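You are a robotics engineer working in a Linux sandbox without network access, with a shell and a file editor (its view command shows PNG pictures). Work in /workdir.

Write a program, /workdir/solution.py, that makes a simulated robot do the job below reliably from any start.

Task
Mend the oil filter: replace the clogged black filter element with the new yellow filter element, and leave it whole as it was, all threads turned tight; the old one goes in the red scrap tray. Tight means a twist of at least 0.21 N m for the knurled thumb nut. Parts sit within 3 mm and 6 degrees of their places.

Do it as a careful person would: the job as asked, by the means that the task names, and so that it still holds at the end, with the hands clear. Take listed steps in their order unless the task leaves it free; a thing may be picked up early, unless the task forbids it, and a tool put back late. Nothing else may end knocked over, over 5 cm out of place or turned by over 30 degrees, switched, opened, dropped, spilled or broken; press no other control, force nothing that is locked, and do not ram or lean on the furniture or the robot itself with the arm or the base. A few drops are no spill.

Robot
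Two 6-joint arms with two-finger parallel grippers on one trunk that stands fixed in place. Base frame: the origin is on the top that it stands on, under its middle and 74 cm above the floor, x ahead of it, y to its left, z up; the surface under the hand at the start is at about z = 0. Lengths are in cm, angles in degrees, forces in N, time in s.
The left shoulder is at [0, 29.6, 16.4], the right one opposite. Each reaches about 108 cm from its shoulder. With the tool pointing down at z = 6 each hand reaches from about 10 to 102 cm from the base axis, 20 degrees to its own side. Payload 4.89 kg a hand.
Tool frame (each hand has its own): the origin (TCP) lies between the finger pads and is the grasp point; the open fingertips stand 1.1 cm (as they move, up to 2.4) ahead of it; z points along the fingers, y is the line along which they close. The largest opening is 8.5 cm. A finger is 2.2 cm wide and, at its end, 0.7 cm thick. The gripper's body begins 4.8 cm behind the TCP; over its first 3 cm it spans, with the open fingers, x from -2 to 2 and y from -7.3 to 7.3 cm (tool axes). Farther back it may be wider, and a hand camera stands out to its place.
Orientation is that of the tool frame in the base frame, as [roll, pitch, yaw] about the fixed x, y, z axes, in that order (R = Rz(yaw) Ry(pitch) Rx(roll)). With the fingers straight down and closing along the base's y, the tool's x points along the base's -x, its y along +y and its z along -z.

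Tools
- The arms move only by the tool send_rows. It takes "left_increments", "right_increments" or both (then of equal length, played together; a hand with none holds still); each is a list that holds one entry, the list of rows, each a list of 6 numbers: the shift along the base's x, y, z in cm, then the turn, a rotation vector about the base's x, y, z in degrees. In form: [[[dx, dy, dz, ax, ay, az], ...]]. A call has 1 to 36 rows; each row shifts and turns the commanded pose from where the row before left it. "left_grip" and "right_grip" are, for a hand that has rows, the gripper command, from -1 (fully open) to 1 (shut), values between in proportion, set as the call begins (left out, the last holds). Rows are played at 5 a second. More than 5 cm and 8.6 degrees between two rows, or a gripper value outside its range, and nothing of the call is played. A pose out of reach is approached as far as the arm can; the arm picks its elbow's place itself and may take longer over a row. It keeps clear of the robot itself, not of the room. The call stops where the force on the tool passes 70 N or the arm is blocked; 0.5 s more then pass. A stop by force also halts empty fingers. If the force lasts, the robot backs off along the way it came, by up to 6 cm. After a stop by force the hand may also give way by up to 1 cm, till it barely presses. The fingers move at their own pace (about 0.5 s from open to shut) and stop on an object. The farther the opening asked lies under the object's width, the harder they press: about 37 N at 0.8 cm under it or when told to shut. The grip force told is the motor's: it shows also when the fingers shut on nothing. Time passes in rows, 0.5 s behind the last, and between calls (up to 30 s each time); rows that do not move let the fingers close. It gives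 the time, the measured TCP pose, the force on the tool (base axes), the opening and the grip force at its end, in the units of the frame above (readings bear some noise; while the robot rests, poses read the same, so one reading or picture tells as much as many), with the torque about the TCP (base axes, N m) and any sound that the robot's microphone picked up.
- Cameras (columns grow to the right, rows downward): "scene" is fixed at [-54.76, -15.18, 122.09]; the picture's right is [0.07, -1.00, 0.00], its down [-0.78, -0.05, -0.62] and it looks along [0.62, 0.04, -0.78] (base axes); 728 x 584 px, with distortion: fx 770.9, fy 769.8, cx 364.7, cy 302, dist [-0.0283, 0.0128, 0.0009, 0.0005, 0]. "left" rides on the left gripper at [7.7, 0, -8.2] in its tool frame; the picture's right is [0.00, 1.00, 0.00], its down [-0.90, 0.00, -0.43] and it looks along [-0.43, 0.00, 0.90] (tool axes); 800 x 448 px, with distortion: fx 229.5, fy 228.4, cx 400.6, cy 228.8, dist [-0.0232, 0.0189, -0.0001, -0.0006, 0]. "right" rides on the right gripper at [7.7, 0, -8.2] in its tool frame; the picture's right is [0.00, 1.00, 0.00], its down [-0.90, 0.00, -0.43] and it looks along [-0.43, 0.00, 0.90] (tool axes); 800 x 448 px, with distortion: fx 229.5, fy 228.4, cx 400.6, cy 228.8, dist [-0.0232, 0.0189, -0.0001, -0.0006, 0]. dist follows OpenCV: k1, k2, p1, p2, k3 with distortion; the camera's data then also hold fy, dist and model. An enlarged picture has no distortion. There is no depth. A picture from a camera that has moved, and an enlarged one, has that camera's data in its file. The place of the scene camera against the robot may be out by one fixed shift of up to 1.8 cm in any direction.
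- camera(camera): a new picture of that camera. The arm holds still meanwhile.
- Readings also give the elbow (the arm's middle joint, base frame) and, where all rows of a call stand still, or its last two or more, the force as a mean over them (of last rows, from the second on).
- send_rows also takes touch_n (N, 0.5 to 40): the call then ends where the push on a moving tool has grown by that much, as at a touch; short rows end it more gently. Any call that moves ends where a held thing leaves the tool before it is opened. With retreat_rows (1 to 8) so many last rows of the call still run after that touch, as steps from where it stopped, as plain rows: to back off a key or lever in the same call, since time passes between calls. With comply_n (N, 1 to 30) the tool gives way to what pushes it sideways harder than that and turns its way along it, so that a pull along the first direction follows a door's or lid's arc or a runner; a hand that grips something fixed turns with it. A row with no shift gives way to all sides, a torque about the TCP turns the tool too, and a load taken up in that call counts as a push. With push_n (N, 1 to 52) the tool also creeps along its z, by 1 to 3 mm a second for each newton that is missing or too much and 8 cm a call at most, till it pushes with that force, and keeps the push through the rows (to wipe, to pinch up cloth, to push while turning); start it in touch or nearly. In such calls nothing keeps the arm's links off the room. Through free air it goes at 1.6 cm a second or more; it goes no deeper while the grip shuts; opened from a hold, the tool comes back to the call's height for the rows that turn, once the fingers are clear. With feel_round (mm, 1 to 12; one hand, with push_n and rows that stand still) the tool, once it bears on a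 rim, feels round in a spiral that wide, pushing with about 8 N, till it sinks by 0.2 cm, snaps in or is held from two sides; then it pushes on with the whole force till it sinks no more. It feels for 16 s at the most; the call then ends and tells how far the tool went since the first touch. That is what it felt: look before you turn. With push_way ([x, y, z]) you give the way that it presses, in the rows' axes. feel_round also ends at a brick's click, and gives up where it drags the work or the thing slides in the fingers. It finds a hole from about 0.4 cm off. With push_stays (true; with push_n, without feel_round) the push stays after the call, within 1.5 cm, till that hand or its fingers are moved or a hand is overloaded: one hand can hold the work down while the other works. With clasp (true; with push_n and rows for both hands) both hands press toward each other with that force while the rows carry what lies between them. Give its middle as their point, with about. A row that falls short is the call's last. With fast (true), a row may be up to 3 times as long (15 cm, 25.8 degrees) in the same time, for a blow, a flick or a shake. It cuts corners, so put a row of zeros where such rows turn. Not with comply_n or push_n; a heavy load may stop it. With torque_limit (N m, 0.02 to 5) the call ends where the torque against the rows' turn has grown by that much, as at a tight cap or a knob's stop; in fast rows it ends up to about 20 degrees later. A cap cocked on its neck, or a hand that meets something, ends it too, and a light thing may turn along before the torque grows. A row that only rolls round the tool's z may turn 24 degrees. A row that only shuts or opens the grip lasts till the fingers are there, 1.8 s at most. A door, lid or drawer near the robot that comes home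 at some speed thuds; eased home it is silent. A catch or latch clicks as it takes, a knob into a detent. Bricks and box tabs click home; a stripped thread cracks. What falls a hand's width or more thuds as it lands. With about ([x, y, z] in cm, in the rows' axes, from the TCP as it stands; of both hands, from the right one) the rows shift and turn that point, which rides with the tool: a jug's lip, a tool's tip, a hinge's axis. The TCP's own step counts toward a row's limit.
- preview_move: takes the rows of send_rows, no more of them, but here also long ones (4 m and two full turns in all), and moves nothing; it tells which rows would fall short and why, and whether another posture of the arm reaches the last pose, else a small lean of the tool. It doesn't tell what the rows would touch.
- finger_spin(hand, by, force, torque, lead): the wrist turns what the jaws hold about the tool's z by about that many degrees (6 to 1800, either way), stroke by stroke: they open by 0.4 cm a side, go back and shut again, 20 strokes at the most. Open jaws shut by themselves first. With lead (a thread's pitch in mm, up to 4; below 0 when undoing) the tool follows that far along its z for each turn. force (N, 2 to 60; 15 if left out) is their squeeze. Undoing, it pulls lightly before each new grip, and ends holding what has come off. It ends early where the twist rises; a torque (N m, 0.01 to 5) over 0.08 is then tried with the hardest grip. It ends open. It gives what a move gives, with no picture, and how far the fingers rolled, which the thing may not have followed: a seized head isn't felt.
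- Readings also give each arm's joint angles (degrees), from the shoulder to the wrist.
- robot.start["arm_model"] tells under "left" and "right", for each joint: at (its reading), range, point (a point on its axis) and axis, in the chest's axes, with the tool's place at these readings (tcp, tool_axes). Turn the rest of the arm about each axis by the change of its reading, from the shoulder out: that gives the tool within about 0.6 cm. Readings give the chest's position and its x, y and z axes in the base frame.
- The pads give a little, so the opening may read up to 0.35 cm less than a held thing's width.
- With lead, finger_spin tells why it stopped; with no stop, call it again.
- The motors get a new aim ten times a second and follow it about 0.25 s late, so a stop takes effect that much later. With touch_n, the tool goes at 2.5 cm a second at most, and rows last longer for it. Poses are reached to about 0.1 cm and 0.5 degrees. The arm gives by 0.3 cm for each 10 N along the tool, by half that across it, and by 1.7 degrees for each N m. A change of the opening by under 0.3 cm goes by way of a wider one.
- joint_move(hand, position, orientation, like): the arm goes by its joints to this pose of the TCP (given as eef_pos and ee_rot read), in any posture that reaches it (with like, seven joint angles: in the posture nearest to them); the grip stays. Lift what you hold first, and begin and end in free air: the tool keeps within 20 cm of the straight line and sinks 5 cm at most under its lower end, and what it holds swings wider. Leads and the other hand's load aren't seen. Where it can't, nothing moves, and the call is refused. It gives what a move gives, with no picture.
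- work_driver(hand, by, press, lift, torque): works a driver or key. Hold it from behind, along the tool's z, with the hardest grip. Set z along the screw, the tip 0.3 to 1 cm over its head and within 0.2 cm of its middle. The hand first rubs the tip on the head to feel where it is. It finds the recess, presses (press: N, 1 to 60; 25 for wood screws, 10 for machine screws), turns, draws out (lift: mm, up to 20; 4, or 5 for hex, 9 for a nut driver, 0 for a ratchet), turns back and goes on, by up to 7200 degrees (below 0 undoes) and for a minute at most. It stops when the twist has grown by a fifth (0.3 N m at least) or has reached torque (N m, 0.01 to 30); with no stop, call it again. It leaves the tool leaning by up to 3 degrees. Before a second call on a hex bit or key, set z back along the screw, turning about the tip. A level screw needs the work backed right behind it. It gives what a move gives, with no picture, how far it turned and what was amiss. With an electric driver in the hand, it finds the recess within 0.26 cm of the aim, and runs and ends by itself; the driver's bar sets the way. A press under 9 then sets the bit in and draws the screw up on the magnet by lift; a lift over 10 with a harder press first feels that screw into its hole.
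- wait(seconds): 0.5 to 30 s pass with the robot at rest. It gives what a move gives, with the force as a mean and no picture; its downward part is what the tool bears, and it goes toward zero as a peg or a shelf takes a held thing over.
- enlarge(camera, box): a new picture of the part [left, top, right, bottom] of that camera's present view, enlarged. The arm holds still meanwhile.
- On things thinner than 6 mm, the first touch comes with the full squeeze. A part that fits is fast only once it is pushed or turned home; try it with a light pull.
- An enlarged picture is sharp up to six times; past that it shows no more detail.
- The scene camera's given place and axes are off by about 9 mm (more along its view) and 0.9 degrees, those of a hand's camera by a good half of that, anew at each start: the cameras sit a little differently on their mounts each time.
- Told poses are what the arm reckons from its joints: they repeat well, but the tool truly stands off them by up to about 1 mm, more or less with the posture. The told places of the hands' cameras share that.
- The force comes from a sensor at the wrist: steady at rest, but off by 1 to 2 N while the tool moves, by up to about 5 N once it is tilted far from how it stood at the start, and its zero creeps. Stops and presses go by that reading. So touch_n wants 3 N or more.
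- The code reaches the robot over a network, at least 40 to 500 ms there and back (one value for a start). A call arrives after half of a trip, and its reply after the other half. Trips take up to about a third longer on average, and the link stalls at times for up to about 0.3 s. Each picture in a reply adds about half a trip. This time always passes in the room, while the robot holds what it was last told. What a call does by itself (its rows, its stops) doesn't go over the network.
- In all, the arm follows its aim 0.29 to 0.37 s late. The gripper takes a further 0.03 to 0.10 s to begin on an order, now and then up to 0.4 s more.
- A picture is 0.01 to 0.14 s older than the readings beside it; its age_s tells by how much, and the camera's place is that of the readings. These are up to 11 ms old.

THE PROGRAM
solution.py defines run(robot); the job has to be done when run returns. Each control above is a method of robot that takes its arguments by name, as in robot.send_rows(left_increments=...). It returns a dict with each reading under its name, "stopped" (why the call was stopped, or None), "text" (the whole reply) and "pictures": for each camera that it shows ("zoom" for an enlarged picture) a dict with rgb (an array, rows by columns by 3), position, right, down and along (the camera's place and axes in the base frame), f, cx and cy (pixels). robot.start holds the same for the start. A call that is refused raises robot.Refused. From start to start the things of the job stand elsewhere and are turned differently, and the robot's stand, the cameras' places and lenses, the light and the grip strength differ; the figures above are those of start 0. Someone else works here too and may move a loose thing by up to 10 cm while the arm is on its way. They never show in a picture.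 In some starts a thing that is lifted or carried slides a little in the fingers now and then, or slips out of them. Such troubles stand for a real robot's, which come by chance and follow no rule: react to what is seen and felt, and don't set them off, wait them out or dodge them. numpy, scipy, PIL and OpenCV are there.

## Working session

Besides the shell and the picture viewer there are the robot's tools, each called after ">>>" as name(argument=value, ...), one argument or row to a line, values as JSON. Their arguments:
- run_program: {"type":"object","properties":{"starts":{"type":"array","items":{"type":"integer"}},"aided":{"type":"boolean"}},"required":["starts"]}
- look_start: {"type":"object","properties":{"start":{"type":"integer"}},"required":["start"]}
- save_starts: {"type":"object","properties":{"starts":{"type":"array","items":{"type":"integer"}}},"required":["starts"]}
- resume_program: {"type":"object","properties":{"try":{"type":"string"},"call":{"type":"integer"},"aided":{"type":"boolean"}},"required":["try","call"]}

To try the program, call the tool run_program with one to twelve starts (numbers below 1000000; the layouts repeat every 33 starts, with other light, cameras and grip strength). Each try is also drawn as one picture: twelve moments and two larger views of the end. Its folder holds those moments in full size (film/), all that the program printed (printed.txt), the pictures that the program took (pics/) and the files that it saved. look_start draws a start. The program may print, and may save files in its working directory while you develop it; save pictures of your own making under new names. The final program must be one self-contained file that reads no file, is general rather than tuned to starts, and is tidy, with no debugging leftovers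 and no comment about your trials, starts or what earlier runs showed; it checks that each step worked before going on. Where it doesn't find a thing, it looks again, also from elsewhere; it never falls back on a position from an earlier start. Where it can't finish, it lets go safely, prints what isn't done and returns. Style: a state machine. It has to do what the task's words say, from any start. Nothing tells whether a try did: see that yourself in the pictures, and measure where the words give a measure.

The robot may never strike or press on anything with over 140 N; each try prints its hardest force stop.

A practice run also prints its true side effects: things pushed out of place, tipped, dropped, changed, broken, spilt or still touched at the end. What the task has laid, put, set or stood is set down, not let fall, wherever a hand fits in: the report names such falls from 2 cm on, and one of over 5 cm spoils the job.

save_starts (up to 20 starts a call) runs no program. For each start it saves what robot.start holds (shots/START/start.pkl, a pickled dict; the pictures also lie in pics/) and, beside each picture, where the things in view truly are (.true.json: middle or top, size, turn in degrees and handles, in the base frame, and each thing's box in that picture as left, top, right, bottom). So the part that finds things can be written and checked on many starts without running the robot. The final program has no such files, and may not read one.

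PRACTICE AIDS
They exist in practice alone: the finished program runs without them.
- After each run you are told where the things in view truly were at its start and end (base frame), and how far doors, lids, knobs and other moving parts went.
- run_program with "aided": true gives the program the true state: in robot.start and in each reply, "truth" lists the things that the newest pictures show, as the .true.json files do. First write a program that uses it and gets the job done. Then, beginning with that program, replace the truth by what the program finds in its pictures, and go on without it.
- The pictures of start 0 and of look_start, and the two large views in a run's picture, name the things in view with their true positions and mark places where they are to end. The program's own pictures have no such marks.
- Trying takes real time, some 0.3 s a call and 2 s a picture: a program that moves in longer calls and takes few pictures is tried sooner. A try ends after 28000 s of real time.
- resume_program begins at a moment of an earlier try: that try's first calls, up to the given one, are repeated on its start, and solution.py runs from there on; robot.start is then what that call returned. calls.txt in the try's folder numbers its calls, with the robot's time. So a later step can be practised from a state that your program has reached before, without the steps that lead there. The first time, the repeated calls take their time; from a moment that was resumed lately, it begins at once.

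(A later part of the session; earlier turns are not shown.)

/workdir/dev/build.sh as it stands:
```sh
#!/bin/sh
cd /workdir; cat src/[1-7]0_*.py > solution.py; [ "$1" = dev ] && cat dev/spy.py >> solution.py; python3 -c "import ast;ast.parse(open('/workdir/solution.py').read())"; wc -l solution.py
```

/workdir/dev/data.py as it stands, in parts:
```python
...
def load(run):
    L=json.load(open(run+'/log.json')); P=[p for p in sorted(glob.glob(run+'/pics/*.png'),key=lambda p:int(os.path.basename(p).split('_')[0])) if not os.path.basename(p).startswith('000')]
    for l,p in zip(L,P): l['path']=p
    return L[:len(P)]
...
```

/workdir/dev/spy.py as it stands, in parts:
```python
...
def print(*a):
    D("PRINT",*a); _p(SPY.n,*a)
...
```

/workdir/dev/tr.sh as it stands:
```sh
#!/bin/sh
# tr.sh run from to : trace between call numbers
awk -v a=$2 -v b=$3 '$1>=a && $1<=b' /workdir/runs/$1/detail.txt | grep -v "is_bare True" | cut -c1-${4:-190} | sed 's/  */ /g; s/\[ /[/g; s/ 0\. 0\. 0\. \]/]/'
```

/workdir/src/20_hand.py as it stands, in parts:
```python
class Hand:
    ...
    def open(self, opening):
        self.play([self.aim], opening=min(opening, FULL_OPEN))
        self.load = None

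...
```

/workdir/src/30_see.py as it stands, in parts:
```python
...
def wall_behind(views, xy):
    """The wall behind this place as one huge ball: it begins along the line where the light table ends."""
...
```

```bash
cd /workdir
for r in 023_start219 023_start200 023_start221 023_start202 024_start203 024_start213; do echo $r; grep -B1 -A16 "tighten" runs/$r/detail.txt | grep -A40 tighten | awk '{printf "%s:%s:%s/%s ",$1,$3,$4,$5}'; echo; grep turn_nut runs/$r/detail.txt | tail -2; grep "torque" runs/$r/detail.txt | cut -c1-220; done; python3 -c "
import json;L=json.load(open('runs/023_start219/log.json'));print(L[-3]['truth'][:3])"
```

```text
023_start219
346:tighten:61.34/ 347:tw:0.01/4.89 348:tw:0.0/4.89 349:tw:0.01/4.89 350:tw:0.01/4.89 351:tw:0.0/4.89 352:tw:0.03/3.2 353:tw:0.11/3.2 354:tw:0.01/3.2 355:tw:0.08/3.2 356:tw:0.14/3.2 357:tw:0.03/3.17 358:tw:0.23/3.17 359:tw:0.17/3.17 360:tw:0.03/3.12 361:tw:0.25/3.07 362:tw:0.17/3.07 --::/ 367:tw:0.0/4.81 367:PRINT:The/thumb 368:examine:right/thumb 368:check_work:/ 370:hover:right/[12.84 371:examine:right/old 372:find_tray:right/None 374:PRINT:Done:/the 
338  576.0    turn_nut False [-0.9  0.7  0.6] 0.04 
346  589.7    turn_nut True [-0.5 -0.9  1.3] -0.05 
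346  589.7        ! stopped in row 6 (right hand): the torque grew by the amount asked [10.99, -5.0, 14.41] [-0.5, -0.9, 1.3] 3.17
023_start200
372:tighten:64.72/ 373:tw:0.0/4.79 374:tw:0.01/4.79 375:tw:0.01/4.79 376:tw:0.0/4.79 377:tw:0.0/4.79 378:tw:-0.02/3.17 379:tw:0.19/3.17 380:tw:0.07/3.14 381:tw:0.22/3.14 382:tw:0.38/3.07 383:tw:0.33/3.07 384:tw:0.01/4.79 385:tw:0.02/4.79 385:PRINT:The/thumb 386:examine:right/thumb 386:check_work:/ 388:hover:right/[ 389:examine:right/old 390:find_tray:right/None 392:PRINT:Done:/the 
365  641.8    turn_nut False [ 1.7 -0.7  0.7] -0.01 
372  656.0    turn_nut True [-0.8 -1.3  1.6] -0.36 
372  656.0        ! stopped in row 14 (right hand): the torque grew by the amount asked [11.01, -0.02, 14.38] [-0.8, -1.3, 1.6] 3.07
023_start221
366:tighten:46.01/ 367:tw:0.0/4.81 368:tw:0.0/4.81 369:tw:0.0/4.81 370:tw:0.0/4.81 371:tw:0.0/4.81 372:tw:-0.03/3.17 373:tw:0.09/3.17 374:tw:-0.05/3.17 375:tw:0.32/3.17 376:tw:0.33/3.17 377:tw:0.44/3.17 378:tw:-0.01/4.84 379:tw:-0.01/4.84 379:PRINT:The/thumb 380:examine:right/thumb 380:check_work:/ 382:hover:right/[ 383:examine:right/old 384:find_tray:right/None 386:PRINT:Done:/the 
357  654.3    turn_nut False [-1.8 -1.3  4.7] 0.01 
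366  670.2    turn_nut True [ 0.4  2.2 -1.1] -0.15 
366  670.2        ! stopped in row 8 (right hand): the torque grew by the amount asked [18.38, -9.95, 14.45] [0.4, 2.2, -1.1] 3.07
023_start202
388:tighten:65.27/ 389:tw:0.0/4.8 390:tw:-0.01/4.8 391:tw:-0.01/4.8 392:tw:-0.01/4.8 393:tw:0.02/3.14 394:tw:0.12/3.14 395:tw:0.09/3.14 396:tw:0.27/3.07 397:tw:0.07/3.07 398:tw:0.34/3.07 399:tw:0.33/3.07 400:tw:0.0/4.8 401:tw:-0.01/4.8 401:PRINT:The/thumb 402:examine:right/thumb 402:check_work:/ 404:hover:right/[ 405:examine:right/old 406:find_tray:right/None 408:PRINT:Done:/the 
380  643.2    turn_nut False [-0.2 -1.5  5. ] -0.03 
388  656.3    turn_nut True [-0.7 -2.5  3.2] -0.16 
388  656.3        ! stopped in row 5 (right hand): the torque grew by the amount asked [5.96, -10.03, 14.48] [-0.7, -2.5, 3.2] 3.07
024_start203
358:tighten:56.75/ 359:tw:-0.01/4.81 360:tw:-0.01/4.81 361:tw:-0.01/4.81 362:tw:-0.01/4.81 363:tw:-0.05/3.2 364:tw:0.13/3.2 365:tw:0.27/3.2 366:tw:0.28/3.2 367:tw:0.2/3.2 368:tw:0.09/3.15 369:tw:0.09/3.15 370:tw:0.05/3.13 371:tw:0.26/3.08 372:tw:0.32/3.08 373:tw:0.34/3.08 374:tw:-0.01/4.81 375:tw:0.0/4.81 375:PRINT:The/thumb 376:examine:right/thumb 376:check_work:/ 378:hover:right/[22.55 379:examine:right/old 380:find_tray:right/None 382:PRINT:Done:/the 
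350  644.0    turn_nut False [-1.5 -1.4  4.8] 0.04 
358  658.6    turn_nut True [-0.1  0.7 -0.3] -0.14 
358  658.6        ! stopped in row 6 (right hand): the torque grew by the amount asked [10.96, -9.98, 14.47] [-0.1, 0.7, -0.3] 3.08
024_start213
367:tighten:54.45/ 368:tw:-0.01/4.8 369:tw:-0.02/4.8 370:tw:-0.01/4.8 371:tw:-0.01/4.8 372:tw:-0.11/3.12 373:tw:0.22/3.08 374:tw:0.35/3.08 375:tw:0.33/3.08 376:tw:-0.01/4.8 377:tw:-0.04/4.8 377:PRINT:The/thumb 378:examine:right/thumb 378:check_work:/ 380:hover:right/[13.61 381:examine:right/old 382:find_tray:right/None 384:PRINT:Done:/the 
360  609.7    turn_nut False [-0.5  0.6  2.7] 0.01 
367  622.6    turn_nut True [-0.6 -0.1  0.4] -0.27 
367  622.6        ! stopped in row 8 (right hand): the torque grew by the amount asked [15.99, -5.0, 14.35] [-0.6, -0.1, 0.4] 3.08
[{'name': 'yellow filter element', 'centre': [11.0, -5.0, 7.1], 'size': [4.4, 4.4, 5.8], 'yaw': -164.0, 'tilt': 0, 'foot_top_z': [4.2, 10.0]}, {'name': 'blue filter housing', 'centre': [11.0, -4.9, 8.1], 'size': [5.8, 5.8, 7.8], 'yaw': -95.0, 'tilt': 0, 'foot_top_z': [4.2, 12.0]}, {'name': 'knurled thumb nut', 'centre': [11.0, -5.0, 12.8], 'size': [3.2, 3.2, 1.7], 'yaw': -114.0, 'tilt': 0, 'foot_top_z': [12.0, 13.7]}]
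```

```bash
cd /workdir; cp solution.py /tmp/solution_keep.py; cat > dev/tight_test.py <<'E'
import numpy as np
def run(robot):
    def rows(r,**k): return robot.send_rows(right_increments=[r],**k)
    Z=[0]*6
    def nut():
        t=robot.enlarge(camera='right',box=[380,200,420,240])['truth']
        return [x['yaw'] for x in t if 'nut' in x['name']][0]
    def show(tag,r): 
        return f"{tag} h{r['right_ee_rot'][2]:.0f} n{nut():.0f} T{r['right_ft_torque'][2]:.2f} w{r['right_grip_width']:.2f}"
    out=[]
    r=rows([Z],right_grip=-0.13); out.append(show('open',r))
    r=rows([Z],right_grip=1); out.append(show('shut',r))
    for i in range(22):
        r=rows([[0,0,0,0,0,-3],Z]); out.append(show('',r))
    r=rows([Z],right_grip=-0.13); out.append(show('open',r))
    r=rows([Z],right_grip=1); out.append(show('shut',r))
    for i in range(16):
        r=rows([[0,0,0,0,0,3],Z]); out.append(show('',r))
    print(' |'.join(out))
E
cp dev/tight_test.py solution.py
```

```text
(no output)
```

>>> resume_program(
  try="024_start203",
  call=374,
  aided=true,
)

```text
start 203: the program ran to its end; ended at 752 s after 84 calls; force stops 0; side effects: of nut is still touched; picture: runs/025_start203/film.png
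truly, at the start (base frame, cm): yellow filter element middle [13.0, -27.8, 2.9], turned 74.0 degrees; blue filter housing middle [11.0, -10.0, 8.1], turned -90.0 degrees; knurled thumb nut middle [11.0, -10.0, 12.8], turned -90.0 degrees; red scrap tray top [22.4, 8.4, 0.4], turned -112.0 degrees; leaflet middle [44.4, -9.0, 13.3], turned -89.0 degrees; red scrap tray middle [22.4, 8.4, 1.4], turned -112.0 degrees
truly, at the end (base frame, cm): yellow filter element middle [11.0, -10.0, 7.1], turned 73.0 degrees; blue filter housing middle [11.0, -10.0, 8.1], turned 90.0 degrees; knurled thumb nut middle [11.0, -10.0, 12.9], turned -42.0 degrees; clogged black filter element middle [22.6, 7.5, 3.3], turned -75.0 degrees; red scrap tray top [22.4, 8.4, 0.4], turned -112.0 degrees; red scrap tray middle [22.4, 8.4, 1.4], turned -112.0 degrees; leaflet middle [44.4, -9.0, 13.3], turned -89.0 degrees
open h-127 n-80 T0.00 w4.81 |shut h-126 n-80 T0.21 w3.08 | h-129 n-82 T0.43 w3.08 | h-132 n-84 T0.60 w3.13 | h-135 n-86 T0.48 w3.13 | h-138 n-86 T0.32 w3.15 | h-141 n-86 T0.41 w3.15 | h-144 n-86 T0.35 w3.20 | h-147 n-86 T0.12 w3.20 | h-150 n-86 T0.10 w3.15 | h-153 n-86 T0.12 w3.15 | h-157 n-86 T0.05 w3.13 | h-159 n-86 T0.16 w3.13 | h-162 n-87 T0.40 w3.08 | h-164 n-87 T0.48 w3.13 | h-168 n-87 T0.39 w3.15 | h-171 n-87 T0.30 w3.15 | h-174 n-88 T0.38 w3.15 | h-177 n-88 T0.20 w3.20 | h180 n-88 T0.23 w3.20 | h177 n-88 T0.15 w3.15 | h174 n-88 T0.07 w3.15 | h171 n-88 T-0.02 w3.13 | h168 n-88 T0.20 w3.08 |open h167 n-88 T0.00 w4.81 |shut h167 n-88 T0.13 w3.08 | h170 n-88 T-0.47 w3.13 | h173 n-85 T-0.27 w3.13 | h176 n-82 T-0.46 w3.13 | h179 n-80 T-0.20 w3.13 | h-178 n-76 T-0.31 w3.13 | h-175 n-73 T-0.02 w3.13 | h-172 n-70 T-0.14 w3.13 | h-169 n-67 T-0.15 w3.13 | h-166 n-64 T-0.06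 w3.13 | h-162 n-60 T-0.01 w3.13 | h-160 n-57 T-0.06 w3.13 | h-156 n-54 T-0.03 w3.13 | h-154 n-51 T0.02 w3.13 | h-151 n-48 T0.00 w3.13 | h-147 n-45 T-0.03 w3.13 | h-144 n-42 T0.01 w3.13
```

>>> resume_program(
  try="024_start213",
  call=376,
  aided=true,
)

```text
start 213: the program ran to its end; ended at 691 s after 84 calls; force stops 0; side effects: of nut is still touched; picture: runs/026_start213/film.png
truly, at the start (base frame, cm): yellow filter element middle [20.7, -28.2, 2.9], turned 146.0 degrees; blue filter housing middle [16.0, -5.0, 8.1], turned -90.0 degrees; knurled thumb nut middle [16.0, -5.0, 12.8], turned -90.0 degrees; red scrap tray top [15.1, 15.2, 0.4], turned -60.0 degrees; leaflet middle [40.6, 8.2, 13.3], turned -103.0 degrees
truly, at the end (base frame, cm): blue filter housing middle [16.0, -5.0, 8.1], turned -90.0 degrees; knurled thumb nut middle [16.0, -5.0, 12.9], turned 37.0 degrees; clogged black filter element middle [13.8, 15.2, 3.3], turned -75.0 degrees; red scrap tray top [15.1, 15.2, 0.4], turned -60.0 degrees; red scrap tray middle [15.1, 15.2, 1.4], turned -60.0 degrees; leaflet middle [40.6, 8.2, 13.3], turned -103.0 degrees
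open h-108 n-1 T-0.01 w4.80 |shut h-107 n-1 T-0.01 w3.08 | h-110 n-3 T0.45 w3.08 | h-113 n-5 T0.51 w3.12 | h-116 n-7 T0.58 w3.12 | h-119 n-7 T0.49 w3.16 | h-122 n-8 T0.44 w3.16 | h-125 n-8 T0.38 w3.20 | h-128 n-8 T0.19 w3.20 | h-131 n-8 T0.27 w3.20 | h-134 n-8 T0.18 w3.16 | h-137 n-8 T0.14 w3.16 | h-140 n-8 T0.10 w3.12 | h-143 n-8 T0.36 w3.08 | h-146 n-8 T0.47 w3.12 | h-148 n-9 T0.46 w3.12 | h-152 n-9 T0.37 w3.16 | h-155 n-9 T0.23 w3.16 | h-158 n-9 T0.35 w3.20 | h-161 n-9 T0.28 w3.20 | h-164 n-9 T-0.04 w3.16 | h-167 n-9 T0.15 w3.16 | h-170 n-9 T-0.02 w3.12 | h-173 n-9 T0.27 w3.08 |open h-173 n-9 T-0.02 w4.80 |shut h-174 n-9 T-0.18 w3.08 | h-172 n-9 T-0.61 w3.12 | h-168 n-7 T-0.36 w3.12 | h-165 n-4 T-0.43 w3.12 | h-162 n-1 T-0.16 w3.12 | h-159 n3 T-0.31 w3.12 | h-156 n6 T-0.26 w3.12 | h-153 n9 T-0.12 w3.12 | h-150 n12 T-0.13 w3.12 | h-146 n15 T-0.12 w3.12 | h-144 n18 T0.01 w3.12 | h-141 n21 T0.02 w3.12 | h-137 n25 T-0.05 w3.12 | h-135 n27 T-0.04 w3.12 | h-132 n31 T-0.03 w3.12 | h-128 n34 T-0.01 w3.12 | h-125 n37 T0.02 w3.12
```

>>> resume_program(
  try="023_start202",
  call=400,
  aided=true,
)

```text
start 202: the program ran to its end; ended at 725 s after 84 calls; force stops 0; side effects: of nut is still touched; picture: runs/027_start202/film.png
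truly, at the start (base frame, cm): yellow filter element middle [3.3, -27.1, 2.9], turned 18.0 degrees; blue filter housing middle [6.0, -10.0, 8.1], turned -90.0 degrees; knurled thumb nut middle [6.0, -10.0, 12.8], turned -90.0 degrees; red scrap tray top [9.2, 18.9, 0.4], turned -69.0 degrees; leaflet middle [34.1, -9.1, 13.3], turned -85.0 degrees
truly, at the end (base frame, cm): blue filter housing middle [6.0, -10.0, 8.1], turned -28.0 degrees; knurled thumb nut middle [6.0, -10.0, 12.9], turned -53.0 degrees; clogged black filter element middle [9.2, 18.3, 3.3], turned -75.0 degrees; red scrap tray top [9.2, 18.9, 0.4], turned -69.0 degrees; leaflet middle [34.1, -9.1, 13.3], turned -85.0 degrees; red scrap tray middle [9.2, 18.9, 1.4], turned -69.0 degrees
open h-107 n-91 T-0.01 w4.80 |shut h-107 n-91 T0.31 w3.07 | h-110 n-93 T0.46 w3.07 | h-112 n-95 T0.26 w3.14 | h-116 n-97 T0.54 w3.14 | h-118 n-98 T0.47 w3.17 | h-122 n-98 T0.35 w3.17 | h-125 n-98 T0.44 w3.17 | h-128 n-98 T0.23 w3.20 | h-131 n-98 T0.31 w3.17 | h-134 n-98 T0.18 w3.17 | h-138 n-98 T0.08 w3.17 | h-140 n-98 T-0.10 w3.14 | h-143 n-98 T0.29 w3.07 | h-146 n-99 T0.59 w3.14 | h-148 n-99 T0.54 w3.14 | h-151 n-99 T0.37 w3.17 | h-155 n-99 T0.36 w3.17 | h-158 n-100 T0.21 w3.20 | h-161 n-100 T0.33 w3.20 | h-164 n-100 T0.14 w3.17 | h-167 n-100 T0.09 w3.17 | h-170 n-100 T0.04 w3.14 | h-173 n-100 T0.25 w3.07 |open h-173 n-100 T0.00 w4.80 |shut h-173 n-100 T0.00 w3.07 | h-172 n-99 T-0.72 w3.14 | h-168 n-97 T-0.61 w3.14 | h-165 n-94 T-0.17 w3.14 | h-162 n-90 T-0.15 w3.14 | h-159 n-87 T-0.33 w3.14 | h-156 n-84 T-0.26 w3.14 | h-153 n-81 T-0.01 w3.14 | h-150 n-78 T0.07 w3.14 | h-147 n-75 T-0.12 w3.14 | h-144 n-72 T0.08 w3.14 | h-141 n-69 T-0.07 w3.14 | h-138 n-65 T0.02 w3.14 | h-135 n-63 T-0.04 w3.14 | h-132 n-59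 T0.02 w3.14 | h-129 n-56 T-0.06 w3.14 | h-125 n-53 T-0.01 w3.14
```

```bash
cd /workdir; dev/tr.sh 024_start205 144 200 160 | grep -v "pull_at\|turn_nut"; echo; dev/tr.sh 024_start209 178 200 160; echo;  dev/tr.sh 024_start208 170 235 160;  dev/tr.sh 024_start208 296 345 160
```

```text
146 244.0 ! stopped in row 5 (right hand): the held thing left the tool [16.03, -9.99, 19.64] [-0.6, -0.1, 0.3] 0.0
146 244.0 PRINT Trouble: the thumb nut did not come up: stopped in row 5 (right hand): the held thing left the tool; the commanded pose is now the measured on
146 244.0 recover
148 246.4 remove_nut
148 246.4 find right thumb nut
150 246.4 examine right thumb nut True [15.97 -10.04 13.61] sup 1.0 lik 0.96 ERR [-0.03 -0.04 0.01] 0 
150 246.4 lift_off thumb nut
150 246.4 unscrew
151 248.2 hover right [16.02 -9.99 14.4 -105. 0. 0. ] clr 9.1 -45 
151 248.2 arc (np.float64(-100.87), np.float64(199.13)) 
154 250.3 examine right thumb nut True [15.98 -10.02 13.62] sup 1.0 lik 0.96 ERR [-0.02 -0.02 0.02] 0 
162 263.2 measure_grasp right True [0.11 -0. -1.52 -0.1 ] [15.96 -10.07 18.28] sup 0.95 lik 0.93 ERR [-0.04 -0.07 -0.02] 0 
162 263.2 set_aside right
162 263.2 free_spot right (array([22., 6.]), '.') 
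163 265.5 hover right [22.03 6.1 2.37 -105. 0.1 0. ] clr 5.5 -45 
164 265.5 measure_grasp right True [0.11 -0.01 -1.52 -0.1 ] [21.92 5.99 18.24] sup 0.96 lik 0.92 ERR [-0.08 -0.11 -0.06] 0 
168 272.7 ! stopped in row 10 (right hand): touch [22.02, 6.13, 2.49] [0.3, -0.5, 0.9] 3.07
169 272.7 measure_grasp right True [0.11 -0.04 -1.7 -0.1 ] [21.95 6.03 0.79] sup 0.98 lik 0.93 ERR [-0.05 -0.07 -0.11] 0 
169 272.7 lower right -0.06 [0.3 -0.5 0.9] sup 0 lik 0 
172 276.0 examine right thumb nut True [21.94 6.1 0.85 -105. 0. 0. ] sup 1.0 lik 0.96 ERR [-0.06 -0. -0.05] 0 
172 276.0 bring_in_reach thumb nut
172 276.0 remove_housing
172 276.0 lift_off housing
173 278.3 hover right [16.02 -9.99 9. -105. 0. 0. ] clr 4.0 -45 
175 279.5 examine right housing True [15.97 -10.07 8.05] sup 0.88 lik 0.91 ERR [-0.03 -0.07 -0.05] 0 
182 295.9 ! stopped in row 11 (right hand): the held thing left the tool [16.01, -10.06, 19.1] [0.2, 0.2, 0.3] 0.0
182 295.9 PRINT Trouble: the housing did not come up: stopped in row 11 (right hand): the held thing left the tool; the commanded pose is now the measured one
182 295.9 recover
185 299.6 remove_housing
185 299.6 find right housing
187 299.6 examine right housing True [15.98 -9.94 8.95] sup 0.88 lik 0.91 ERR [0.08 0.16 0.15] 4 
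187 299.6 lift_off housing
188 301.5 hover right [16.02 -9.99 9.85 -105. 0. 0. ] clr 4.4 -45 
190 302.4 examine right housing True [15.98 -9.96 8.94] sup 0.89 lik 0.91 ERR [0.08 0.14 0.14] 4 
198 318.6 measure_grasp right True [0.39 0. -0.89 0. ] [15.88 -10.28 18.88] sup 0.79 lik 0.84 ERR [-0.02 -0.18 -0.12] 3 
198 318.6 set_aside right
198 318.6 free_spot right (array([26., -26.]), '.') 
199 321.5 hover right [26.1 -25.62 4.79 -105. 0. 0. ] clr 4.7 -45 
200 321.5 measure_grasp right True [0.38 0. -0.88 0. ] [25.97 -26.02 18.87] sup 0.81 lik 0.85 ERR [-0.03 -0.22 -0.13] 3 

180 335.1 examine right thumb nut True [8.04 -13.77 0.85 -105. 0. 0. ] sup 1.0 lik 0.93 ERR [-0.06 0.13 -0.05] 0 
180 335.1 bring_in_reach thumb nut
180 335.1 remove_housing
180 335.1 lift_off housing
181 337.8 hover right [21. -5. 9. -105. 0. 0.] clr 4.0 -45.0 
183 339.1 examine right housing True [21. -4.92 8.07] sup 0.92 lik 0.92 ERR [-0. 0.08 -0.03] 0 
188 353.2 ! stopped in row 8 (right hand): touch [21.02, -5.08, 15.43] [-0.6, -1.1, 0.0] 0.72
188 353.2 PRINT Trouble: the housing did not come up: stopped in row 8 (right hand): the force on the tool changed by as much as was asked; the commanded pose
188 353.2 recover
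191 358.8 remove_housing
191 358.8 find right housing
193 358.8 examine right housing True [21.03 -4.89 8.08] sup 0.92 lik 0.92 ERR [0.03 0.11 -0.02] 0 
193 358.8 lift_off housing
194 361.4 hover right [21. -5. 8.98 -105. 0. 0. ] clr 3.6 -45.0 
196 362.5 examine right housing True [21.03 -4.89 8.09] sup 0.91 lik 0.92 ERR [0.03 0.11 -0.01] 0 

170 288.2 pull_at_nut 1.0 [-0.3 0.7 0.3] [30.98 -4.97 15.2 ] 13.65 
173 291.6 measure_grasp right True [0.08 0.04 -1.64 0. ] [30.95 -5.11 18.18] sup 0.98 lik 0.95 ERR [-0.05 -0.11 -0.02] 0 
173 291.6 set_aside right
173 291.6 free_spot right (array([18., 6.]), '.') 
174 293.9 ! heard: thud [17.99, 6.13, 19.83] [-0.4, -0.4, 0.2] 0.0
174 293.9 hover right [17.98 6.09 2.49 -105. 0. 0. ] clr 5.6 -45 
175 293.9 PRINT Trouble: the thumb nut has slipped out.
175 293.9 recover
177 296.7 remove_nut
177 296.7 find right thumb nut
179 296.7 examine right thumb nut True [10.37 11.29 0.85 0. 180. 0. ] sup 0.99 lik 0.95 ERR [-0.03 -0.01 -0.05] 180 
181 300.0 examine right thumb nut True [10.37 11.3 0.85 0. 180. 0. ] sup 1.0 lik 0.95 ERR [-0.03 -0. -0.05] 180 
182 301.4 bring_in_reach thumb nut
182 301.4 pick_up right thumb nut [[11.02 10.65 2.72 -45. 45. 0. ]]
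183 304.4 hover right thumb nut [11.02 10.65 2.72 -45. 45. 0. ] clr 4.4 -45 
186 311.2 examine right thumb nut True [10.48 11.23 0.85 0. 180. 0. ] sup 1.0 lik 0.97 ERR [0.08 -0.07 -0.05] 180 
189 314.7 examine right thumb nut True [10.5 11.25 0.85 0. 180. 0. ] sup 0.99 lik 0.95 ERR [0.1 -0.05 -0.05] 180 
194 320.4 measure_grasp right True [0.65 -0.03 -2.02 135.1 ] [10.42 11.21 17.89] sup 0.99 lik 0.9 ERR [0.02 -0.09 -0.11] 180 
194 320.4 set_aside right
194 320.4 free_spot right (array([30., -22.]), '.') [3.9s]
195 327.7 hover right [28.69 -20.64 2.57 -45. -45.1 0. ] clr 2.0 -45 
196 327.7 measure_grasp right True [0.55 -0.06 -2.11 135.1 ] [29.95 -21.96 18.77] sup 0.97 lik 0.92 ERR [-0.05 -0.16 -0.03] 90 
200 334.9 ! stopped in row 10 (right hand): touch [28.76, -20.59, 2.57] [1.2, 2.0, -0.7] 3.08
201 334.9 measure_grasp right True [0.55 -0.05 -2.09 135.1 ] [30.05 -21.95 1.48] sup 0.92 lik 0.86 ERR [0.05 -0.15 -0.12] 90 
201 334.9 lower right -0.12 [1.2 2. -0.7] sup 0 lik 0 
204 338.1 examine right thumb nut True [29.66 -22.05 1.6 -45.84 90. 0. ] sup 0.94 lik 0.97 ERR [-0.14 0.05 0. ] 90 
204 338.1 pick_up right thumb nut [[30.42 -22.83 2.72 -45.84 45. 0. ]]
205 341.7 hover right thumb nut [30.42 -22.83 2.72 -45.84 45. 0. ] clr 4.4 -45 
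208 348.1 examine right thumb nut False [29.66 -22.05 1.6 -45.84 90. 0. ] sup 0.0 lik 0.0 ERR [-7.64 5.35 0.7 ] 0 
208 348.1 PRINT Trouble: the thumb nut is not where it was.
208 348.1 recover
210 354.9 remove_nut
210 354.9 find right thumb nut
213 362.1 hover right [29.66 -22.05 32. 134.16 0. 0. ] clr 10.8 -45 
215 362.1 examine right thumb nut True [37.27 -27.33 0.85] sup 1.0 lik 0.98 ERR [-0.03 0.07 -0.05] 0 [1.6s]
217 366.6 examine right thumb nut True [37.29 -27.34 0.85] sup 1.0 lik 0.97 ERR [-0.01 0.06 -0.05] 0 
218 368.1 bring_in_reach thumb nut
218 368.1 remove_housing
218 368.1 lift_off housing
219 370.5 hover right [30.96 -5. 9. 135. 0. 0. ] clr 4.0 -45 
221 371.6 examine right housing True [30.94 -4.96 7.94] sup 0.88 lik 0.94 ERR [-0.06 0.04 -0.16] 0 
229 387.6 measure_grasp right True [-0.07 0.02 -1. 0.3 ] [30.97 -5.13 18.78] sup 0.8 lik 0.85 ERR [-0.03 -0.03 -0.02] 0 
229 387.6 set_aside right
229 387.6 free_spot right (array([24., -22.]), '.') 
230 390.1 hover right [23.96 -21.94 4.9 135. -0.3 0. ] clr 5.6 -45 
231 390.1 measure_grasp right True [-0.04 0. -0.95 0.3 ] [23.98 -22.01 18.84] sup 0.79 lik 0.84 ERR [-0.02 -0.01 -0.06] 0 
235 397.4 ! stopped in row 10 (right hand): touch [23.99, -21.97, 4.83] [-1.0, 0.8, 0.3] 5.8
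296 488.1 examine right housing True [24.12 -22.12 3.9 135. 0. 0. ] sup 0.89 lik 0.9 ERR [0.12 -0.12 0. ] 0 
300 493.0 measure_grasp right True [0.28 0.04 -0.94 -0.1 ] [23.87 -22.11 18.8 ] sup 0.83 lik 0.8 ERR [-0.03 -0.01 -0. ] 0 
301 495.4 hover right [31.22 -5.1 9.04 150. 0.1 0. ] clr 3.9 -45 
302 495.4 PRINT Trouble: the housing has slipped out.
302 495.4 recover
304 499.2 fit_housing
304 499.2 find right housing
306 499.2 examine right housing True [30.93 -5.2 10.89 0. -3.93 8.82] sup 0.87 lik 0.92 ERR [0.03 -0. 0.09] 10 
307 499.2 examine right housing True [30.93 -5.2 10.88 0. -3.97 8.92] sup 0.88 lik 0.92 ERR [0.03 -0. 0.08] 10 
307 499.2 slide_on housing
307 499.2 lift_off housing
308 502.0 hover right [30.96 -5. 11.78 150. 0. 0. ] clr 6.2 -45 
310 502.9 examine right housing True [30.94 -5.2 10.86 0. -3.96 8.94] sup 0.87 lik 0.93 ERR [0.04 0. 0.06] 10 
315 514.3 measure_grasp right True [0.05 0.02 -0.8 -1.18] [30.85 -5.27 18.91] sup 0.8 lik 0.87 ERR [0.05 -0.07 0.01] 1 
316 515.5 hover right [31. -5. 8.9 150. 1.18 0. ] clr 3.8 -45 
317 515.5 measure_grasp right True [0.04 0.03 -0.79 -1.18] [30.98 -5.02 18.95] sup 0.82 lik 0.86 ERR [0.08 -0.12 -0.05] 1 
319 516.7 measure_grasp right True [0.06 0.05 -0.79 -1.18] [30.97 -5.04 17.73] sup 0.82 lik 0.87 ERR [0.07 -0.14 -0.07] 1 
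322 523.6 ! stopped in row 21 (right hand): touch [31.07, -5.03, 11.29] [-0.9, 0.4, -0.4] 5.72
323 523.6 measure_grasp right True [0.05 0.03 -0.79 -1.18] [31.03 -5.04 10.5 ] sup 0.85 lik 0.92 ERR [0.03 -0.04 0. ] 1 
323 523.6 lower right 2.4 [-0.9 0.4 -0.4] sup 0 lik 0 
324 542.7 ! the right tool went since the first touch: [0.06, 0.04, -0.13] [31.13, -5.04, 8.79] [-12.2, 2.1, 7.2] 5.68
325 543.7 ! stopped in row 2 (right hand): touch [31.14, -5.05, 8.8] [-4.6, 3.2, 1.0] 5.68
326 543.7 measure_grasp right True [0.08 0.1 -0.66 -5.08] [31.03 -5.11 8.14] sup 0.79 lik 0.9 ERR [-0.07 -0.11 0.04] 0 
326 543.7 lower right 0.04 [-4.6 3.2 1. ] sup 0 lik 0 
329 547.1 examine right housing True [30.95 -5.01 7.89] sup 0.84 lik 0.96 ERR [-0.15 -0.01 -0.21] 0 
329 547.1 fit_nut
329 547.1 screw_down
329 547.1 bring_in_reach thumb nut
329 547.1 pick_up right thumb nut .
330 552.1 hover right thumb nut [37.29 -27.34 2.5 15. 0. 0. ] clr 2.1 -45 
333 559.2 examine right thumb nut True [37.33 -27.46 0.85] sup 1.0 lik 0.98 ERR [0.03 -0.06 -0.05] 0 
337 563.6 examine right thumb nut True [37.33 -27.45 0.85] sup 0.98 lik 0.97 ERR [0.03 -0.05 -0.05] 0 
341 568.0 measure_grasp right True [0.07 -0.09 -1.76 0.2 ] [37.44 -27.52 18. ] sup 0.98 lik 0.93 ERR [0.04 -0.02 -0.1 ] 1 
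342 570.7 hover right [30.96 -5. 14.4 15. 0. 0. ] clr 9.4 -45 
342 570.7 arc (np.float64(-111.48), np.float64(188.52)) 
342 570.7 set_nut_on_stud 188.52
344 575.8 measure_grasp right True [-0.03 0.06 -1.76 0.2 ] [30.99 -5.05 18.03] sup 0.99 lik 0.94 ERR [-0.01 -0.05 -0.07] 1 
```

```bash
cd /workdir
cat dev/drop_all.json; echo '[["new element","slide_on"],["old element","put_in_tray"],["housing","remove_housing"]]' > dev/drop.json; dev/build.sh dev
```

```text
[["thumb nut","remove_nut"],["housing","remove_housing"],["old element","scrap_old"],["new element","fit_new"]]
1713 solution.py
```

>>> run_program(
  starts=[216,217,218,220,222,223,224,225],
  aided=true,
)

```text
start 216: the program ran to its end; ended at 1074 s after 579 calls; force stops 0; side effects: of can is still touched; picture: runs/028_start216/film.png
truly, at the start (base frame, cm): yellow filter element middle [25.7, -31.4, 2.9], turned -155.0 degrees; blue filter housing middle [31.0, -5.0, 8.1], turned -90.0 degrees; knurled thumb nut middle [31.0, -5.0, 12.8], turned -90.0 degrees; red scrap tray top [35.6, 18.7, 0.4], turned -63.0 degrees; leaflet middle [61.5, -6.8, 13.3], turned -76.0 degrees; red scrap tray middle [35.6, 18.7, 1.4], turned -63.0 degrees
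truly, at the end (base frame, cm): yellow filter element middle [31.0, -4.9, 7.1], turned -177.0 degrees; blue filter housing middle [40.1, 5.9, 18.2], turned 140.0 degrees; knurled thumb nut middle [18.1, 6.0, 0.9], turned 152.0 degrees; clogged black filter element middle [35.8, 18.6, 3.3], turned 116.0 degrees; red scrap tray top [35.6, 18.8, 0.4], turned -63.0 degrees; red scrap tray middle [35.6, 18.8, 1.4], turned -63.0 degrees; leaflet middle [61.5, -6.8, 13.3], turned -76.0 degrees
195 Trouble: test drop.
234 Trouble: test drop.
282 Trouble: test drop.
345 Trouble: the housing is not where it was.
381 Trouble: the housing does not go down over the stud.
393 Trouble: the right arm stopped: fell short.
415 Trouble: the housing does not go down over the stud.
437 Trouble: the housing does not go down over the stud.
444 Trouble: the right arm stopped: fell short.
487 Trouble: the housing does not go down over the stud.
496 Trouble: something is in the way of the housing.
505 Trouble: something is in the way of the housing.
514 Trouble: something is in the way of the housing.
523 Trouble: something is in the way of the housing.
532 Trouble: something is in the way of the housing.
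541 Trouble: something is in the way of the housing.
550 Trouble: something is in the way of the housing.
559 Trouble: something is in the way of the housing.
568 Trouble: something is in the way of the housing.
577 Trouble: something is in the way of the housing.
579 Not done: stopped at the step 'fit housing'.
579 The thumb nut is on the table.
579 The housing is in a hand.
579 The old element is on the table.
579 The new element is on the filter.

start 217: the program ran to its end; ended at 1134 s after 530 calls; force stops 0; side effects: of can on the floor; picture: runs/028_start217/film.png
truly, at the start (base frame, cm): yellow filter element middle [21.0, -32.4, 2.9], turned -147.0 degrees; blue filter housing middle [31.0, -5.0, 8.1], turned -90.0 degrees; knurled thumb nut middle [31.0, -5.0, 12.8], turned -90.0 degrees; red scrap tray top [27.7, 13.5, 0.4], turned -81.0 degrees; leaflet middle [62.9, 6.1, 13.3], turned -81.0 degrees; red scrap tray middle [27.7, 13.5, 1.4], turned -81.0 degrees
truly, at the end (base frame, cm): yellow filter element middle [36.1, -22.0, 2.9], turned -147.0 degrees; blue filter housing middle [15.9, -35.6, -71.1], turned -109.0 degrees; knurled thumb nut middle [20.0, -18.0, 0.9], turned 150.0 degrees; clogged black filter element middle [31.0, -5.0, 7.1], turned -90.0 degrees; red scrap tray top [27.7, 13.5, 0.4], turned -81.0 degrees; red scrap tray middle [27.7, 13.5, 1.4], turned -81.0 degrees; leaflet middle [62.9, 6.1, 13.3], turned -81.0 degrees
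199 Trouble: test drop.
229 Trouble: the housing is nowhere to be seen.
256 Trouble: the housing is nowhere to be seen.
284 Trouble: the housing is nowhere to be seen.
311 Trouble: the housing is nowhere to be seen.
343 Trouble: the housing is nowhere to be seen.
367 Trouble: the right arm stopped: fell short.
398 Trouble: the housing is nowhere to be seen.
420 Trouble: the housing is nowhere to be seen.
443 Trouble: the housing is nowhere to be seen.
469 Trouble: the housing is nowhere to be seen.
480 Trouble: the right arm stopped: fell short.
507 Trouble: the housing is nowhere to be seen.
529 Trouble: the housing is nowhere to be seen.
530 Not done: stopped at the step 'remove housing'.
530 The thumb nut is on the table.
530 The housing is not found.
530 The old element is on the filter.
530 The new element is on the table.

start 218: the program ran to its end; ended at 918 s after 580 calls; force stops 0; side effects: none; picture: runs/028_start218/film.png
truly, at the start (base frame, cm): yellow filter element middle [2.6, -21.9, 2.9], turned 121.0 degrees; blue filter housing middle [16.0, -10.0, 8.1], turned -90.0 degrees; knurled thumb nut middle [16.0, -10.0, 12.8], turned -90.0 degrees; leaflet middle [47.4, -10.3, 13.3], turned -94.0 degrees
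truly, at the end (base frame, cm): yellow filter element middle [16.1, -10.0, 7.1], turned 152.0 degrees; blue filter housing middle [16.0, -10.0, 8.1], turned 147.0 degrees; knurled thumb nut middle [16.0, -10.0, 12.8], turned -114.0 degrees; clogged black filter element middle [7.9, 20.8, 3.3], turned 63.0 degrees; red scrap tray top [8.0, 20.9, 0.4], turned -87.0 degrees
78 Trouble: the new element is not where it was.
188 Trouble: test drop.
234 Trouble: test drop.
279 Trouble: test drop.
299 Trouble: the right arm stopped: stopped in row 8 (right hand): the held thing left the tool; the commanded pose is now the measured one.
345 Trouble: the left arm stopped: stopped in row 21 (left hand): the held thing left the tool; the commanded pose is now the measured one.
438 Trouble: the housing does not go down over the stud.
446 Trouble: the place for the housing is taken.
573 The thumb nut is tightened with 0.37 N m.
580 Done: the new element is in, the nut is tight and the old element is in the tray.

start 220: the program ran to its end; ended at 920 s after 568 calls; force stops 1, the hardest at 70 N; side effects: none; picture: runs/028_start220/film.png
truly, at the start (base frame, cm): yellow filter element middle [34.0, -5.9, 2.9], turned 148.0 degrees; blue filter housing middle [26.0, -10.0, 8.1], turned -90.0 degrees; knurled thumb nut middle [26.0, -10.0, 12.8], turned -90.0 degrees; red scrap tray top [22.7, 8.3, 0.4], turned -65.0 degrees; leaflet middle [54.8, 0.4, 13.3], turned -92.0 degrees
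truly, at the end (base frame, cm): yellow filter element middle [26.0, -9.9, 7.1], turned 120.0 degrees; blue filter housing middle [26.0, -9.9, 8.1], turned -74.0 degrees; knurled thumb nut middle [26.0, -10.0, 12.8], turned 167.0 degrees; clogged black filter element middle [22.5, 8.2, 3.3], turned 120.0 degrees; red scrap tray top [22.7, 8.3, 0.4], turned -65.0 degrees
89 Trouble: the left arm stopped: stopped in row 7 (left hand): the held thing left the tool; the commanded pose is now the measured one.
194 Trouble: test drop.
216 Trouble: the right arm stopped: stopped in row 10 (right hand): the held thing left the tool; the commanded pose is now the measured one.
258 Trouble: test drop.
270 Trouble: the old element is not where it was.
297 Trouble: the fingers met something on the way to the old element.
365 Trouble: the new element is not where it was.
386 Trouble: test drop.
418 Trouble: the new element sat badly in the fingers.
561 The thumb nut is tightened with 0.36 N m.
568 Done: the new element is in, the nut is tight and the old element is in the tray.

start 222: the program ran to its end; ended at 1355 s after 738 calls; force stops 0; side effects: none; picture: runs/028_start222/film.png
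truly, at the start (base frame, cm): yellow filter element middle [4.0, -24.8, 2.9], turned 151.0 degrees; blue filter housing middle [16.0, -10.0, 8.1], turned -90.0 degrees; knurled thumb nut middle [16.0, -10.0, 12.8], turned -90.0 degrees; red scrap tray top [10.4, 19.0, 0.4], turned -56.0 degrees; leaflet middle [39.5, -9.3, 13.3], turned -78.0 degrees
truly, at the end (base frame, cm): blue filter housing middle [16.0, -10.0, 8.1], turned -175.0 degrees; knurled thumb nut middle [16.0, -10.0, 12.8], turned 64.0 degrees; clogged black filter element middle [10.1, 19.5, 3.3], turned 75.0 degrees; red scrap tray top [10.4, 19.0, 0.4], turned -56.0 degrees
197 Trouble: test drop.
243 Trouble: test drop.
254 Trouble: the old element is not where it was.
303 Trouble: the old element is nowhere to be seen.
390 Trouble: the new element is not where it was.
412 Trouble: test drop.
478 Trouble: the right arm stopped: stopped in row 6 (right hand): the held thing left the tool; the commanded pose is now the measured one.
502 Trouble: the left arm stopped: stopped in row 6 (left hand): the held thing left the tool; the commanded pose is now the measured one.
605 Trouble: the thumb nut has slipped out.
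731 The thumb nut is tightened with 0.39 N m.
738 Done: the new element is in, the nut is tight and the old element is in the tray.

start 223: the program ran to its end; ended at 1201 s after 601 calls; force stops 0; side effects: of can on the floor; picture: runs/028_start223/film.png
truly, at the start (base frame, cm): yellow filter element middle [28.7, -32.2, 2.9], turned -27.0 degrees; blue filter housing middle [31.0, -5.0, 8.1], turned -90.0 degrees; knurled thumb nut middle [31.0, -5.0, 12.8], turned -90.0 degrees; red scrap tray top [39.7, 18.5, 0.4], turned -109.0 degrees; leaflet middle [65.2, -7.0, 13.3], turned -92.0 degrees; red scrap tray middle [39.7, 18.5, 1.4], turned -109.0 degrees
truly, at the end (base frame, cm): yellow filter element middle [36.1, -22.0, 2.9], turned -28.0 degrees; blue filter housing middle [-16.8, 28.2, -71.1], turned -164.0 degrees; knurled thumb nut middle [20.0, -17.9, 0.9], turned 152.0 degrees; clogged black filter element middle [31.0, -5.0, 7.1], turned -90.0 degrees; red scrap tray top [39.7, 18.5, 0.4], turned -109.0 degrees; leaflet middle [65.2, -7.0, 13.3], turned -92.0 degrees; red scrap tray middle [39.7, 18.5, 1.4], turned -109.0 degrees
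196 Trouble: test drop.
230 Trouble: the housing is nowhere to be seen.
262 Trouble: the housing is nowhere to be seen.
294 Trouble: the housing is nowhere to be seen.
324 Trouble: the housing is nowhere to be seen.
355 Trouble: the housing is nowhere to be seen.
385 Trouble: the housing is nowhere to be seen.
416 Trouble: the housing is nowhere to be seen.
446 Trouble: the housing is nowhere to be seen.
477 Trouble: the housing is nowhere to be seen.
508 Trouble: the housing is nowhere to be seen.
539 Trouble: the housing is nowhere to be seen.
570 Trouble: the housing is nowhere to be seen.
600 Trouble: the housing is nowhere to be seen.
601 Not done: stopped at the step 'remove housing'.
601 The thumb nut is on the table.
601 The housing is not found.
601 The old element is on the filter.
601 The new element is on the table.

start 224: the program ran to its end; ended at 1455 s after 784 calls; force stops 0; side effects: none; picture: runs/028_start224/film.png
truly, at the start (base frame, cm): yellow filter element middle [24.1, -33.9, 2.9], turned 72.0 degrees; blue filter housing middle [16.0, -10.0, 8.1], turned -90.0 degrees; knurled thumb nut middle [16.0, -10.0, 12.8], turned -90.0 degrees; red scrap tray top [11.5, 18.4, 0.4], turned -121.0 degrees; leaflet middle [38.5, -3.2, 13.3], turned -79.0 degrees
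truly, at the end (base frame, cm): yellow filter element middle [16.0, -9.9, 7.1], turned 30.0 degrees; blue filter housing middle [16.0, -10.0, 8.1], turned 54.0 degrees; knurled thumb nut middle [16.0, -10.0, 12.8], turned 70.0 degrees; clogged black filter element middle [11.3, 18.3, 3.3], turned -6.0 degrees; red scrap tray top [11.5, 18.4, 0.4], turned -121.0 degrees
80 Trouble: the new element is not where it was.
98 Trouble: the left arm stopped: stopped in row 5 (left hand): the held thing left the tool; the commanded pose is now the measured one.
204 Trouble: the thumb nut did not come up: stopped in row 5 (right hand): the held thing left the tool; the commanded pose is now the measured one.
244 Trouble: test drop.
262 Trouble: the right arm stopped: stopped in row 6 (right hand): the held thing left the tool; the commanded pose is now the measured one.
328 Trouble: test drop.
382 Trouble: the old element is nowhere to be seen.
443 Trouble: the right arm stopped: stopped in row 15 (right hand): the held thing left the tool; the commanded pose is now the measured one.
484 Trouble: the new element is not where it was.
535 Trouble: test drop.
610 Trouble: the right arm stopped: stopped in row 5 (right hand): the held thing left the tool; the commanded pose is now the measured one.
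777 The thumb nut is tightened with 0.34 N m.
784 Done: the new element is in, the nut is tight and the old element is in the tray.

start 225: the program ran to its end; ended at 937 s after 564 calls; force stops 0; side effects: of worn was dropped, not set down; picture: runs/028_start225/film.png
truly, at the start (base frame, cm): yellow filter element middle [17.5, -22.4, 2.9], turned 167.0 degrees; blue filter housing middle [16.0, -10.0, 8.1], turned -90.0 degrees; knurled thumb nut middle [16.0, -10.0, 12.8], turned -90.0 degrees; leaflet middle [44.0, -0.9, 13.3], turned -88.0 degrees
truly, at the end (base frame, cm): yellow filter element middle [25.9, -27.0, 2.9], turned 156.0 degrees; blue filter housing middle [36.1, -32.3, 3.9], turned -130.0 degrees; knurled thumb nut middle [26.1, 0.1, 0.9], turned -90.0 degrees; clogged black filter element middle [16.8, -6.8, 7.9], turned -93.0 degrees; red scrap tray top [22.2, 16.1, 0.4], turned -99.0 degrees; leaflet middle [44.0, -0.9, 13.3], turned -88.0 degrees
196 Trouble: the housing did not come up: stopped in row 7 (right hand): the force on the tool changed by as much as was asked; the commanded pose now lies on the row's line, as far along as the tool got.
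213 Trouble: test drop.
233 Trouble: the right arm stopped: stopped in row 6 (right hand): the held thing left the tool; the commanded pose is now the measured one.
254 Trouble: the right arm stopped: stopped in row 6 (right hand): the held thing left the tool; the commanded pose is now the measured one.
276 Trouble: test drop.
303 Trouble: the old element does not show on the filter.
328 Trouble: the old element does not show on the filter.
350 Trouble: the old element does not show on the filter.
370 Trouble: the old element does not show on the filter.
391 Trouble: the old element does not show on the filter.
413 Trouble: the old element does not show on the filter.
435 Trouble: the old element does not show on the filter.
458 Trouble: the old element does not show on the filter.
481 Trouble: the old element does not show on the filter.
502 Trouble: the old element does not show on the filter.
524 Trouble: the old element does not show on the filter.
545 Trouble: the old element does not show on the filter.
563 Trouble: the right arm stopped: fell short.
564 Not done: stopped at the step 'scrap old element'.
564 The thumb nut is on the table.
564 The housing is on the table.
564 The old element is not found.
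564 The new element is on the table.
```

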